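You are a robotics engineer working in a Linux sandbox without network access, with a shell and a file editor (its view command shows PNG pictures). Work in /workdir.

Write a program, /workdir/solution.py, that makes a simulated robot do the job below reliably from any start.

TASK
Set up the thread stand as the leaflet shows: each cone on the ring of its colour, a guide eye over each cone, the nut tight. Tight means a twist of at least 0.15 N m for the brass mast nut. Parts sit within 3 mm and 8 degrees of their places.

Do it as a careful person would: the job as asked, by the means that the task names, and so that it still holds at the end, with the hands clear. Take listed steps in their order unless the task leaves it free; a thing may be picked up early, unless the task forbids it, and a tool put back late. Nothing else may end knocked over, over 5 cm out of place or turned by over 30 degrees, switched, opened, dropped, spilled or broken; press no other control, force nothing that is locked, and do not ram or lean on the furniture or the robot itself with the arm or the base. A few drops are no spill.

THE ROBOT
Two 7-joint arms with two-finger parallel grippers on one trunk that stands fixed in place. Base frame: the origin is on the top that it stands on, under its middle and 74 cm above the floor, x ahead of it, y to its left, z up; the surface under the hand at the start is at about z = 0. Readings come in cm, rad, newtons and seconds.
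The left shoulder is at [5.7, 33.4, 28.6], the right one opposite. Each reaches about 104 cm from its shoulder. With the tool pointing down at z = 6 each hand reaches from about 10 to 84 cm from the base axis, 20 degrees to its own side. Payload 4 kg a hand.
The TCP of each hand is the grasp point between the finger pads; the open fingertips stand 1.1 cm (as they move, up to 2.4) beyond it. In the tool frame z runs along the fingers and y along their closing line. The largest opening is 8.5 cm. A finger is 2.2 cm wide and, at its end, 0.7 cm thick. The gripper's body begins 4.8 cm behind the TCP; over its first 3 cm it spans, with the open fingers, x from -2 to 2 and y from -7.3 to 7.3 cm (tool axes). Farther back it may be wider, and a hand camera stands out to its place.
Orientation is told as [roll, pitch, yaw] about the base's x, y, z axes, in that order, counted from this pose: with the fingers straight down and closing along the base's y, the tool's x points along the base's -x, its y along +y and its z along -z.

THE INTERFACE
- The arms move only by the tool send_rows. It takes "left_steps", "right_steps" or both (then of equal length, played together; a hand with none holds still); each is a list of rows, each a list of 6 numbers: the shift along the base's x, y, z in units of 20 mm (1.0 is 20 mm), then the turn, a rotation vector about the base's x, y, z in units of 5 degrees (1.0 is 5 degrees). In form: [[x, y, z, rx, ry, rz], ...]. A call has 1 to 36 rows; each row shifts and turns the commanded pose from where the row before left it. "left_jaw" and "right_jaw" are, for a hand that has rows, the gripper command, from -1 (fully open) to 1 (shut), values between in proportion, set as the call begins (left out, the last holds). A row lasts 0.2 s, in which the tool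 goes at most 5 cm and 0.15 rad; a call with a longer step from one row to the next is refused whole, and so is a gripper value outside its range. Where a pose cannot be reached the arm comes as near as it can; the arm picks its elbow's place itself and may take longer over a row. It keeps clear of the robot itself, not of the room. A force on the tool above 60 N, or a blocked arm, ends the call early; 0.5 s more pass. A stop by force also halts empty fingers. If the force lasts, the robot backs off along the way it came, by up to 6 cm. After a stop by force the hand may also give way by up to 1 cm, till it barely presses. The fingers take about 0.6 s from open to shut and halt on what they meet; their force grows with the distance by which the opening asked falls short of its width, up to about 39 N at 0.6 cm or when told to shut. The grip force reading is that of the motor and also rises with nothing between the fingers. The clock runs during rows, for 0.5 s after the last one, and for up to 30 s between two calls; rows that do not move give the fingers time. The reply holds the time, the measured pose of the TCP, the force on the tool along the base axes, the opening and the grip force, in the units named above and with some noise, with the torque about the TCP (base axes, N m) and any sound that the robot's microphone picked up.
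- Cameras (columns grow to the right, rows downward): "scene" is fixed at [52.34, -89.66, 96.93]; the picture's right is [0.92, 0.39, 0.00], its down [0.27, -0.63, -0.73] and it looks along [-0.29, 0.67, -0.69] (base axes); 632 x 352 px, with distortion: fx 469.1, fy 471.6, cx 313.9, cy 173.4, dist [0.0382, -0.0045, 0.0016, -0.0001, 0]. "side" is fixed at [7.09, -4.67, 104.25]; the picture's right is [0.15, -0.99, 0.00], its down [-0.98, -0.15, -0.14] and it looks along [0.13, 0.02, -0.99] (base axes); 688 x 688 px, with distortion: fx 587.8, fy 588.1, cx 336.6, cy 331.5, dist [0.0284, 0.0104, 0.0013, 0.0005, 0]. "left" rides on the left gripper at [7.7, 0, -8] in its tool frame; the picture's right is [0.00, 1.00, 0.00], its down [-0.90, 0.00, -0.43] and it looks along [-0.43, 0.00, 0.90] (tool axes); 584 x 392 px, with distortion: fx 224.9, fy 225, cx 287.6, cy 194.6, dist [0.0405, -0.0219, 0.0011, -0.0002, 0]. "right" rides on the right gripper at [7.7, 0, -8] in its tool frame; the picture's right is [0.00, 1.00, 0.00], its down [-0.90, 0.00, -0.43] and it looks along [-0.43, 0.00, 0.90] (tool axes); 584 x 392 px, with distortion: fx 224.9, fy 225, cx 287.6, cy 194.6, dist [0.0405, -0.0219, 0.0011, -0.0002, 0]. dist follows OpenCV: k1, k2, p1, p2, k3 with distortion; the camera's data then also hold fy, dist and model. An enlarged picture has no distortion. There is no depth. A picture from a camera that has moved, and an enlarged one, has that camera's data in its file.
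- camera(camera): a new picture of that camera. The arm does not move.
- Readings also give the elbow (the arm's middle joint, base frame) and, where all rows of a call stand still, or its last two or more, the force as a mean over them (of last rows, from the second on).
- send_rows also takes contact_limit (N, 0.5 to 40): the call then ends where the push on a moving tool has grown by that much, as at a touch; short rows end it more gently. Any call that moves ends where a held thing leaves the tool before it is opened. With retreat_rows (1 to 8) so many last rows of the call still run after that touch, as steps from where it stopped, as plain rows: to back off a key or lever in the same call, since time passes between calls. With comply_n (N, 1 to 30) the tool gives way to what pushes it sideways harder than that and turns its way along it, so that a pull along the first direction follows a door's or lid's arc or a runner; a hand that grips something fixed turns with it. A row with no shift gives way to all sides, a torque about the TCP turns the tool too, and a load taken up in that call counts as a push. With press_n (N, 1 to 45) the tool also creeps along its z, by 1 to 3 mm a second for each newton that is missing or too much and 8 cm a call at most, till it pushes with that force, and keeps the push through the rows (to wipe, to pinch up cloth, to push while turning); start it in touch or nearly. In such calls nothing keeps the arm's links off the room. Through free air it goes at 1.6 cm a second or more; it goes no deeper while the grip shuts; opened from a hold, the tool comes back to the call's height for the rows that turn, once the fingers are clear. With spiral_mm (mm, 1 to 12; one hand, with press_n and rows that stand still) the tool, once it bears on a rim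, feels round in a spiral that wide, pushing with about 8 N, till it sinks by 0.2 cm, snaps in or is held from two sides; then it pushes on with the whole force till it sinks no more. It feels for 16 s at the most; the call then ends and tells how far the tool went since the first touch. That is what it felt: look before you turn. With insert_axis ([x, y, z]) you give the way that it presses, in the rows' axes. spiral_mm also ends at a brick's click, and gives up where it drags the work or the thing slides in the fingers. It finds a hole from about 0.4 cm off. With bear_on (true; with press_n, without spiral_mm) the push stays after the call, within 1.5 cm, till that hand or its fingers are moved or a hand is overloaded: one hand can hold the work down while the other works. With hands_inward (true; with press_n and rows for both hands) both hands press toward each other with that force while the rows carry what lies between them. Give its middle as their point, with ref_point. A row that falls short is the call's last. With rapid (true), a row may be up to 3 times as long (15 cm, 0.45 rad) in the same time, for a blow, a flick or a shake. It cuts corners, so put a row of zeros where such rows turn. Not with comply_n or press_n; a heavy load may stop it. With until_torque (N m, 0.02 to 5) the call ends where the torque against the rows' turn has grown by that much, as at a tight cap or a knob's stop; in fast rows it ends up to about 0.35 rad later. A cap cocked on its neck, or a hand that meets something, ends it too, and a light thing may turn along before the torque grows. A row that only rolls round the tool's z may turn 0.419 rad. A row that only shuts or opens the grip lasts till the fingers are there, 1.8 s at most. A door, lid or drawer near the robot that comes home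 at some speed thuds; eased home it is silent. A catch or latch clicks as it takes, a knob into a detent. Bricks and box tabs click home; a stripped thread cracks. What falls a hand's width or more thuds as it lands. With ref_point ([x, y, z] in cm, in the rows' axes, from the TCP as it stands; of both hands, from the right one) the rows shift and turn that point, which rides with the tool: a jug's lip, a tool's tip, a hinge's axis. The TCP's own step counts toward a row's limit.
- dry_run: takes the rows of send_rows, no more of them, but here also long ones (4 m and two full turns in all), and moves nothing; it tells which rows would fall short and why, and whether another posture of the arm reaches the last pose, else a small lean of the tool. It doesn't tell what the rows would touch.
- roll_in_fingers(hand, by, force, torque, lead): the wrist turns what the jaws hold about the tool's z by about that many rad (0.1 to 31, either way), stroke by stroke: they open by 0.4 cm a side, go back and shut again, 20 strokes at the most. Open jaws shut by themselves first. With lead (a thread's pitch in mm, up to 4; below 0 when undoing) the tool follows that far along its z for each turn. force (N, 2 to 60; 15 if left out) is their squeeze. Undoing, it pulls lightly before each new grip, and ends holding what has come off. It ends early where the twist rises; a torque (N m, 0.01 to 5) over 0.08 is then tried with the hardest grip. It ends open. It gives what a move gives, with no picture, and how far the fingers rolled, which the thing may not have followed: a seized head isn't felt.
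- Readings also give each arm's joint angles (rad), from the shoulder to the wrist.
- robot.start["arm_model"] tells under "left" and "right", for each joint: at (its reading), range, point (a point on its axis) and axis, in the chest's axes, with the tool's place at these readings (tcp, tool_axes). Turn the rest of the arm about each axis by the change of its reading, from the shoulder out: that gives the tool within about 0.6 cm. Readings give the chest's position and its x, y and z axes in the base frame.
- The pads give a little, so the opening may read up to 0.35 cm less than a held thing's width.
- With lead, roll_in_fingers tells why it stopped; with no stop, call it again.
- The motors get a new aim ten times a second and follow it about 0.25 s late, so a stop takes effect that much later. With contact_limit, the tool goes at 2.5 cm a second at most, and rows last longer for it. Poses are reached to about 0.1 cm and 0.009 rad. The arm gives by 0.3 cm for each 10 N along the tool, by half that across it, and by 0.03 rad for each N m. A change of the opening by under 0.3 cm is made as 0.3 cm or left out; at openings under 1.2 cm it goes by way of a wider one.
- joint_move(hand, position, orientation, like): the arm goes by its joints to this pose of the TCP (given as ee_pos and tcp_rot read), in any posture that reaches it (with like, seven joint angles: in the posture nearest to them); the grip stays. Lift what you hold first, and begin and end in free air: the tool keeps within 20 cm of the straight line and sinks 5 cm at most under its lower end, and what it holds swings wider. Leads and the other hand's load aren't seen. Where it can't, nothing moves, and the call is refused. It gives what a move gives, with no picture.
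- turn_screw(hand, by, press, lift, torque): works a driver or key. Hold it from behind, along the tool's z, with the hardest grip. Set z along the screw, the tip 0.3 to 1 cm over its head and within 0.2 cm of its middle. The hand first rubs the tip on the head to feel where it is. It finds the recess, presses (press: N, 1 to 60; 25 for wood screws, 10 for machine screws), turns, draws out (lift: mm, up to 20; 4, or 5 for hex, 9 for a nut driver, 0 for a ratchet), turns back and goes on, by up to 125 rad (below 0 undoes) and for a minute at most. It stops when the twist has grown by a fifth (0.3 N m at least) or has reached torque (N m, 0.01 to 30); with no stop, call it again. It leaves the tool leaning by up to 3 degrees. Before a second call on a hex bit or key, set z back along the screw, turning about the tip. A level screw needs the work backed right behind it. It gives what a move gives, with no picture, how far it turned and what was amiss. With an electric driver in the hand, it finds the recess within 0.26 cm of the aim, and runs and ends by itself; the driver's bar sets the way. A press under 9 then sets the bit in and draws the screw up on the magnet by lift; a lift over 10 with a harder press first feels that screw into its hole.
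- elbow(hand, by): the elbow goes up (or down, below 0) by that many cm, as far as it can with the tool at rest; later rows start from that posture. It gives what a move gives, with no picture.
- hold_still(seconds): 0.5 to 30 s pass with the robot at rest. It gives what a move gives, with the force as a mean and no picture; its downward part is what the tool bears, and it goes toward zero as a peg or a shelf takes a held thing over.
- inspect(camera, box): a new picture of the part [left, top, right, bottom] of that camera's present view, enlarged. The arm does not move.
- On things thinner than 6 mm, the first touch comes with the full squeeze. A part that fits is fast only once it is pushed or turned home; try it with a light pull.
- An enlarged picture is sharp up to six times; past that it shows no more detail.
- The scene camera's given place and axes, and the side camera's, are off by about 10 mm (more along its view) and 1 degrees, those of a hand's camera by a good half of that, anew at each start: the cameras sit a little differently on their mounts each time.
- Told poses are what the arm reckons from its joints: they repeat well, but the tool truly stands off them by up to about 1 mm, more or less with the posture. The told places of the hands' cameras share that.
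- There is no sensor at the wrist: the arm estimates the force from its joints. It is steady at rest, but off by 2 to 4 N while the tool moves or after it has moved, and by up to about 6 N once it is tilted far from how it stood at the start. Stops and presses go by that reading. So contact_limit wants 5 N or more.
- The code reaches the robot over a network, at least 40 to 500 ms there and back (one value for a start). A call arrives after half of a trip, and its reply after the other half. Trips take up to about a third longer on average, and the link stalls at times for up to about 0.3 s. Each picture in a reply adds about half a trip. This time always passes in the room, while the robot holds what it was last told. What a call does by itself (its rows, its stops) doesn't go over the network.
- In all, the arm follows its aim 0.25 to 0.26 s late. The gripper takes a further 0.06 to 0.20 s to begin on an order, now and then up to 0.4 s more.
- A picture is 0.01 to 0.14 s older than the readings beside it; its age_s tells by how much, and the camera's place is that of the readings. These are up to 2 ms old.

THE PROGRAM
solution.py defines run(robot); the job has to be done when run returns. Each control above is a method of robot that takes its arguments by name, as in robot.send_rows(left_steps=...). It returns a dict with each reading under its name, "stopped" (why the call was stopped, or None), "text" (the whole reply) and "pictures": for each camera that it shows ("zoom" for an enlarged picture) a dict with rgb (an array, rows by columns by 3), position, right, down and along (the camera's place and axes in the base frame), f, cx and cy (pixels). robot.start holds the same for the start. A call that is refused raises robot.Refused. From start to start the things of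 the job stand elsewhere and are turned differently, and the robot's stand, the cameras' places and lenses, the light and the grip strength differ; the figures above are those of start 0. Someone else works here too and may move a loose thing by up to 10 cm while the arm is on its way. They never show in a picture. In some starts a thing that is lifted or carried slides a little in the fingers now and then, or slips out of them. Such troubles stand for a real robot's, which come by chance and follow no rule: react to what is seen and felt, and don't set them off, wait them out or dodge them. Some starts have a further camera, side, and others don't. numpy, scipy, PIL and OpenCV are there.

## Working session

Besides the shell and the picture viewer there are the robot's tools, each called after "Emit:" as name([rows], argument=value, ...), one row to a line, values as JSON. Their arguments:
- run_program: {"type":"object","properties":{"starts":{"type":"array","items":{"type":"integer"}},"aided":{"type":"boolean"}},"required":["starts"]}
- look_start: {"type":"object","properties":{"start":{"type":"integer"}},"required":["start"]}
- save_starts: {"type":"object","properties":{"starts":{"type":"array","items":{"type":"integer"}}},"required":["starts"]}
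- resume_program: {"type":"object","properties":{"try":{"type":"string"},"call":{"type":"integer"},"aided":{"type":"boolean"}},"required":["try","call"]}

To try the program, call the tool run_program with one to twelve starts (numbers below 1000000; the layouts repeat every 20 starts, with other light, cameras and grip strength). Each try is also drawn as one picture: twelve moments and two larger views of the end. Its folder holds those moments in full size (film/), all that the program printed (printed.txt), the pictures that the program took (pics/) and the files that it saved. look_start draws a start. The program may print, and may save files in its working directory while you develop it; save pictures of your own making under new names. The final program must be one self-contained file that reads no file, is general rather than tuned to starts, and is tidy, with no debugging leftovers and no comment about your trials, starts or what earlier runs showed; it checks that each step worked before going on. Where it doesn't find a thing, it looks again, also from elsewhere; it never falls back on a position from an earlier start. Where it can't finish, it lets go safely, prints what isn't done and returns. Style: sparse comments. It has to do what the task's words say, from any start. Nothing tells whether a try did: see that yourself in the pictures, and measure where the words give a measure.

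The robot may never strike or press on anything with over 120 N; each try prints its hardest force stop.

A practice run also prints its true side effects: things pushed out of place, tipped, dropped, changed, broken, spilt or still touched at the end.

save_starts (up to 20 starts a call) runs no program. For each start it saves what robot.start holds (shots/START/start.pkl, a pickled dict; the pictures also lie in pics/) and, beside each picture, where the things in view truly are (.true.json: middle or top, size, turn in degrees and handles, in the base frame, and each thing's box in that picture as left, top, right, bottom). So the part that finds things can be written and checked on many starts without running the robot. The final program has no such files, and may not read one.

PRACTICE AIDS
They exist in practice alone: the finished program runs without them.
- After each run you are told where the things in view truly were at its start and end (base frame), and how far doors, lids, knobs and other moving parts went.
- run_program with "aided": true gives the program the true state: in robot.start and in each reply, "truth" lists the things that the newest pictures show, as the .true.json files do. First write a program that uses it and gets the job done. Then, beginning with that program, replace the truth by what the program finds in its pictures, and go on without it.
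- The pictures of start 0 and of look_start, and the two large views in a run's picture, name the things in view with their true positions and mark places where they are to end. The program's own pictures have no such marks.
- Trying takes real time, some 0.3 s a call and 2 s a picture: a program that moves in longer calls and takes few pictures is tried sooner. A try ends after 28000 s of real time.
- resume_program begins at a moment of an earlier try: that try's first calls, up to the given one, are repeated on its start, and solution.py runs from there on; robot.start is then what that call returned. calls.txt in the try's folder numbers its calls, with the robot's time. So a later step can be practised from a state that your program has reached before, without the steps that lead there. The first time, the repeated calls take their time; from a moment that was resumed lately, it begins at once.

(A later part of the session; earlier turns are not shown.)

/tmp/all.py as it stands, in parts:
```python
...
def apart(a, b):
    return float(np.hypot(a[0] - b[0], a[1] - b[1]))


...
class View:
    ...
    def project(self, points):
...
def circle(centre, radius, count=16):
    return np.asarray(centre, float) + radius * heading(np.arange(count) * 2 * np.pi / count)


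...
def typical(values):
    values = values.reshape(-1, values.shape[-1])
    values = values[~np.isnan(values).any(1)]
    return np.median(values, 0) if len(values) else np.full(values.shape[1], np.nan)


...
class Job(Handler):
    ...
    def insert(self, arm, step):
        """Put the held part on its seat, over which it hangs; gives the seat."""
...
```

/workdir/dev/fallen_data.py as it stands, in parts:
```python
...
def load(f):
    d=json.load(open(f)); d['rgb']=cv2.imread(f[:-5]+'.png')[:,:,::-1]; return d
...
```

View /tmp/a.png

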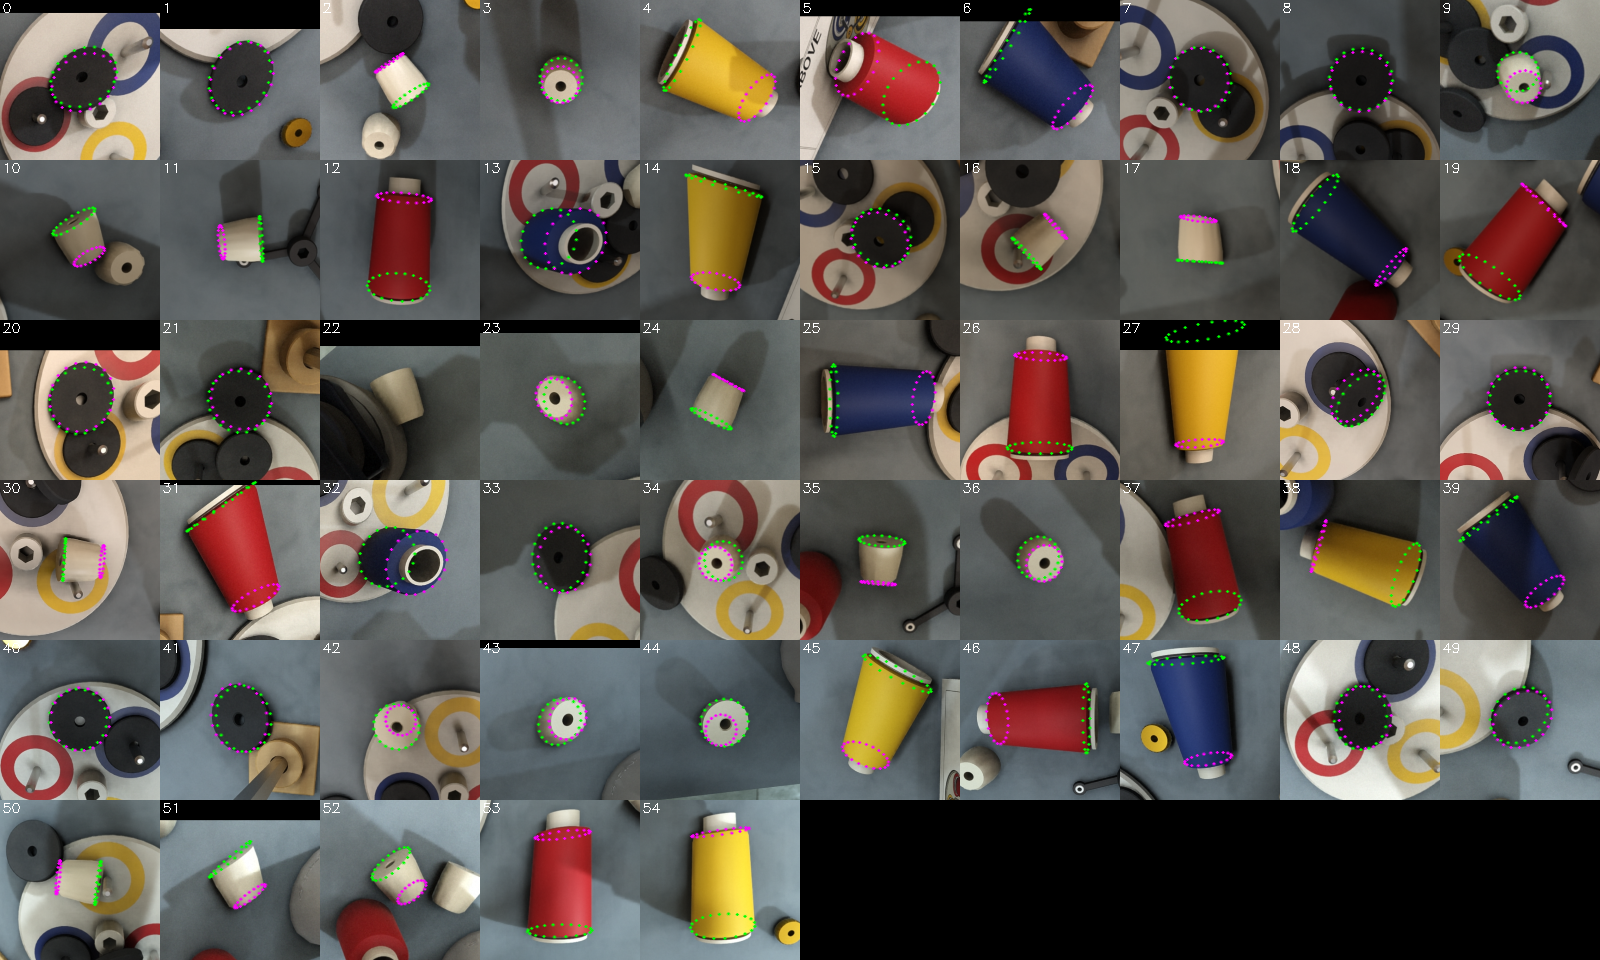

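```bash
cd /workdir/dev; cat > /tmp/m.py <<'E'
import sys; sys.path.insert(0,'/workdir/dev')
from t_fallen import *
ims=[]
for i in (38,22,16,30,5,47):
    c=C[i]; v=c['full']; im=v.rgb.clip(0,255).astype(np.uint8).copy()
    cv2.circle(im,tuple(v.project(np.array(c['true']['centre'])).astype(int)),30,(0,255,0),1)
    cv2.circle(im,tuple(v.project(c['at']*[1,1,0]).astype(int)),3,(255,0,255),1)
    print(i,typical(np.log(v.rgb+6)),typical(np.log(v.rgb[:200,100:-100]+6)),c['true']['centre'],c['at'])
    ims.append(im)
cv2.imwrite('/tmp/a.png',np.vstack([np.hstack(ims[k:k+3]) for k in range(0,len(ims),3)])[:,:,::-1])
print(np.sort([apart(c['true']['centre'],c['at']) for c in C]))
E
python3 /tmp/m.py
```

```text
38 [4.45 4.48 4.41] [4.49 4.5  4.45] [39.1, 22.8, 2.4] [29.61 10.35 16.44]
22 [4.72 4.76 4.72] [4.72 4.76 4.73] [-0.6, 6.4, 1.7] [32.32 13.16 12.2 ]
16 [4.51 4.51 4.45] [4.56 4.56 4.51] [28.8, 1.4, 3.2] [27.28  2.64 11.41]
30 [4.88 4.87 4.85] [4.92 4.91 4.9 ] [29.9, 0.3, 3.2] [29.73  3.09 12.88]
5 [4.9  4.88 4.87] [5.02 5.05 5.06] [52.2, -15.2, 4.7] [ 47.05 -16.15  12.72]
47 [4.56 4.66 4.7 ] [4.6  4.71 4.75] [36.1, 6.8, 2.4] [36.92 10.59 12.28]
[ 0.09  0.33  0.34  0.4   0.54  0.58  0.59  0.65  0.68  0.81  0.87  0.91  0.94  1.08  1.1   1.96  2.8   2.91  3.02  3.23  3.36  3.88  4.01  4.15  4.51  4.68  4.77  5.19
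  5.24  5.56  6.01  6.02  6.31  6.39  6.49  6.66  6.7   6.78  7.07  7.12  7.17  7.61  7.74  9.1   9.86 10.54 11.11 11.26 11.69 11.85 12.69 13.46 15.65 16.41 33.61]
```

View /tmp/a.png

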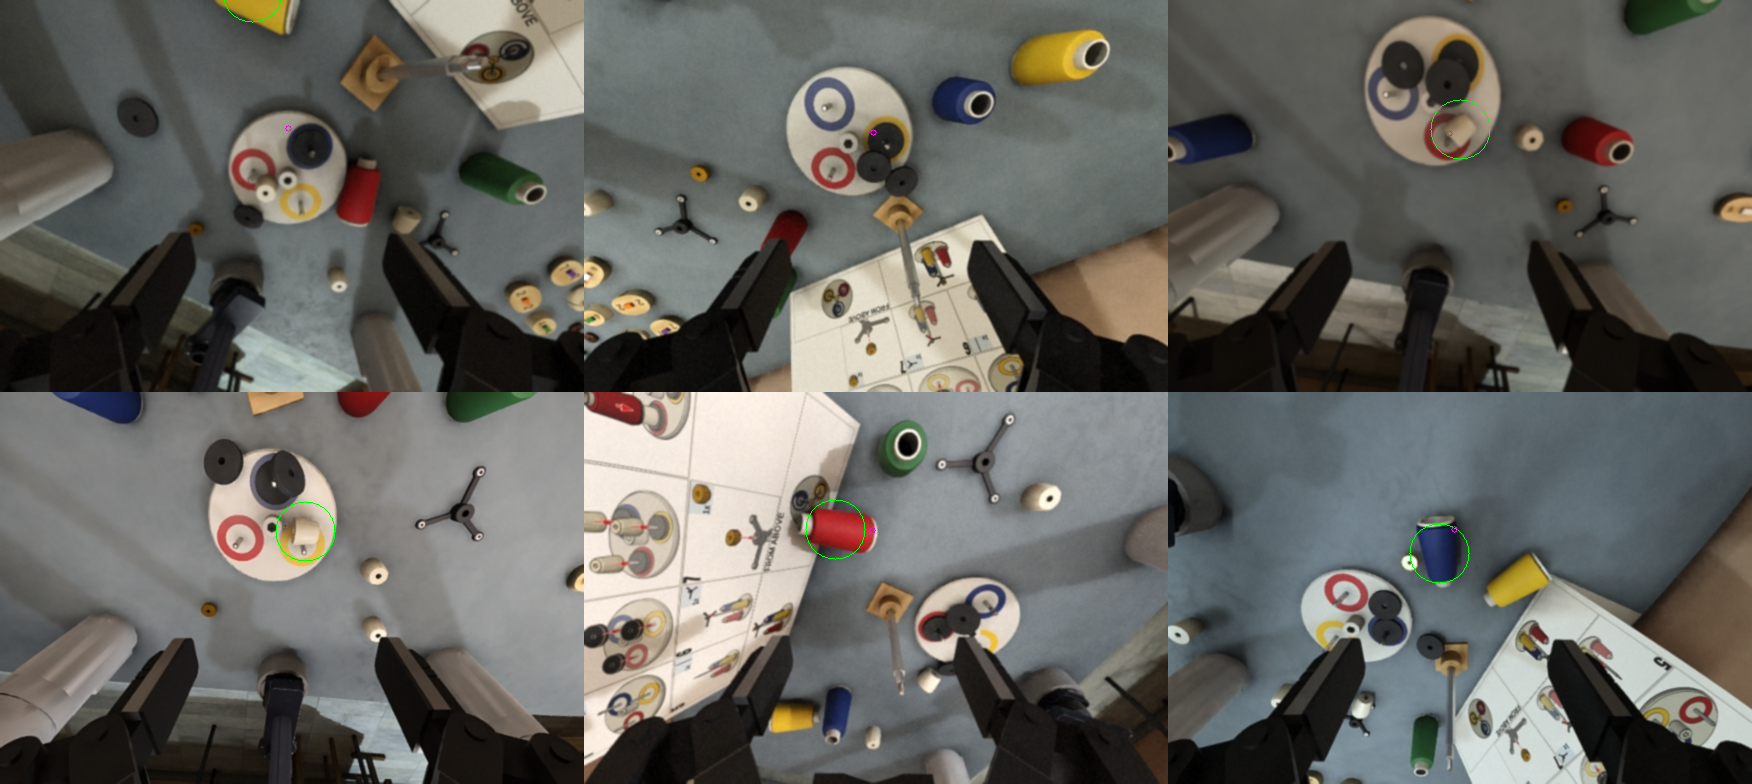

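```bash
cd /workdir; python3 - <<'E'
import pickle,glob,numpy as np
f=sorted(glob.glob('shots/*/start.pkl'))[0]
d=pickle.load(open(f,'rb'))
m=d['arm_model']['right']
for k,v in m.items(): print(k,np.round(v,2).tolist() if not isinstance(v,str) else v)
E
grep -h "dry" runs/022_*/dbg.txt | cut -c1-170 | head -20; cat dev/t_reach.py | head -30
```

```text
at [0.16, 0.4, -0.56, 1.42, 0.22, 1.38, 2.41]
range [[-3.05, 3.05], [-2.2, 2.2], [-3.05, 3.05], [0.03, 2.53], [-3.05, 3.05], [-2.04, 2.04], [-3.05, 3.05]]
point [[6.0, -33.0, -12.83], [6.08, -33.53, 0.0], [14.31, -32.88, 19.36], [22.05, -31.12, 38.86], [37.01, -17.1, 35.05], [44.8, -10.2, 33.04], [44.8, -10.2, 16.3]]
axis [[0.0, 0.0, 1.0], [-0.16, 0.99, 0.0], [-0.39, -0.06, -0.92], [-0.62, 0.76, 0.21], [-0.74, -0.65, 0.19], [-0.66, 0.75, -0.0], [-0.0, 0.0, 1.0]]
    dry left (row 5: joint 4 at its end (1 is at the shoulder); short by 0.1 cm and 0.052 rad; no clear posture reaches the last pose
    dry left (row 6: joint 4 at its end (1 is at the shoulder); short by 0.4 cm and 0.122 rad; no clear posture reaches the last pose
    dry left (row 30: joint 5, 7 at its end (1 is at the shoulder); short by 0.3 cm and 0.14 rad; another posture of the arm reaches 
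    dry left (row 30: joint 5, 7 at its end (1 is at the shoulder); short by 0.4 cm and 0.122 rad; another posture of the arm reaches
    dry left (row 28: joint 5, 7 at its end (1 is at the shoulder); short by 0.1 cm and 0.14 rad; another posture of the arm reaches 
    dry left (row 34: joint 5, 7 at its end (1 is at the shoulder); short by 0.4 cm and 0.157 rad; another posture of the arm reaches
    dry left (row 33: joint 5, 7 at its end (1 is at the shoulder); short by 0.4 cm and 0.14 rad; another posture of the arm reaches 
    dry left (row 31: joint 5, 7 at its end (1 is at the shoulder); short by 3.1 cm and 0.157 rad; another posture of the arm reaches
    dry left (row 28: joint 5, 7 at its end (1 is at the shoulder); short by 0.4 cm and 0.175 rad; another posture of the arm reaches
    dry left (row 28: joint 5, 7 at its end (1 is at the shoulder); short by 0.3 cm and 0.175 rad; another posture of the arm reaches
    dry left (row 28: joint 5, 7 at its end (1 is at the shoulder); short by 0.4 cm and 0.314 rad; another posture of the arm reaches
    dry left (row 32: joint 7 at its end (1 is at the shoulder); short by 0.4 cm and 0.052 rad; another posture of the arm reaches th
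    dry left (row 29: joint 6, 7 at its end (1 is at the shoulder); short by 0.9 cm and 0.017 rad; another posture of the arm reaches
    dry left (row 33: joint 7 at its end (1 is at the shoulder); short by 0.1 cm and 0.175 rad; another posture of the arm reaches th
    dry left (row 6: joint 6, 7 at its end (1 is at the shoulder); short by 3.0 cm and 0.0 rad; another posture of the arm reaches th
    dry left (row 6: joint 6, 7 at its end (1 is at the shoulder); short by 3.0 cm and 0.0 rad; another posture of the arm reaches th
    dry left (row 6: joint 6, 7 at its end (1 is at the shoulder); short by 3.0 cm and 0.0 rad; another posture of the arm reaches th
    dry left (row 6: joint 6, 7 at its end (1 is at the shoulder); short by 3.0 cm and 0.0 rad; another posture of the arm reaches th
    dry left (row 6: joint 6, 7 at its end (1 is at the shoulder); short by 3.0 cm and 0.0 rad; another posture of the arm reaches th
    dry left (row 6: joint 6, 7 at its end (1 is at the shoulder); short by 3.0 cm and 0.0 rad; another posture of the arm reaches th
import sys,pickle,time; sys.path.insert(0,'/workdir/dev')
from data import *; from layouts import layout
S=src(); S.update(STATE=lambda *a:None); globals().update({k:v for k,v in S.items() if not k.startswith('__')})
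NAMES={'felt washer':'washer','cone holder':'holder','thread cone':'cone','thread guide':'guide','brass mast nut':'nut','mast block':'block','stand base':'base','stand mast':'mast'}
class R:
    Refused=Exception
def make(n):
    r=R(); r.start=pickle.load(open('/workdir/shots/%d/start.pkl'%n,'rb')); job=Job(r); job.things=[]
    for t in layout(n):
        k=next((v for a,v in NAMES.items() if t['name'].endswith(a)),None); yaw=np.radians(t['yaw']+90); c=np.array(t['centre'],float)
        if t['name']=='leaflet': job.leaflets=[(*(c-9.65*heading(yaw))[:2],yaw)]
        if k:
            p=c*[1,1,0]+(0.8*UP if k=='mast' else 0)
            if k=='guide': p=p-1.4*heading(yaw)
            job.things.append(Thing(k,p,yaw if KINDS[k].period else 0,t['name'].split()[0] if k=='cone' else ''))
    job.base=job.all_of('base')[0]
    for s,c in zip([s for s in job.steps if s.kind=='cone'],('blue','red','yellow')): s.colour=c
    return job
if __name__=='__main__':
  for n in map(int,sys.argv[1:]) if sys.argv[1:] else range(20):
    job=make(n); out=[]; t0=time.time()
    for step in job.steps:
        host=job.fitted(step.host); seat=Thing(step.kind,host.place+host.axes@step.seat,host.yaw,step.colour)
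        leans=LEANS if step.host=='base' else LEANS[:1]
        options=[(t,job.transfers(t,seat,leans)) for t in job.loose(step.kind,step.colour)]
        thing,ways=min(options,key=lambda o:o[1][0][0] if o[1] else np.inf)
        if ways: out.append('%s%s%d/%.0f'%(step.kind[0],ways[0][1].name[0].upper(),round(np.degrees(ways[0][2])),ways[0][0]))
        else:
            c=[(job.stance_costs(a,thing,l).min()+9*abs(l),a.name[0],round(np.degrees(l))) for a in job.arms for l in LEANS]
            out.append('%s:RELAY(%.0f,%s,%d)'%(step.kind,*min(c)))Traceback (most recent call last):
  File "<stdin>", line 5, in <module>
    return _wrapfunc(a, 'round', decimals=decimals, out=out)
    return _wrapit(obj, method, *args, **kwds)
    result = getattr(arr, method)(*args, **kwds)
numpy._core._exceptions._UFuncOutputCastingError: Cannot cast ufunc 'multiply' output from dtype('float64') to dtype('bool') with casting rule 'same_kind'
```

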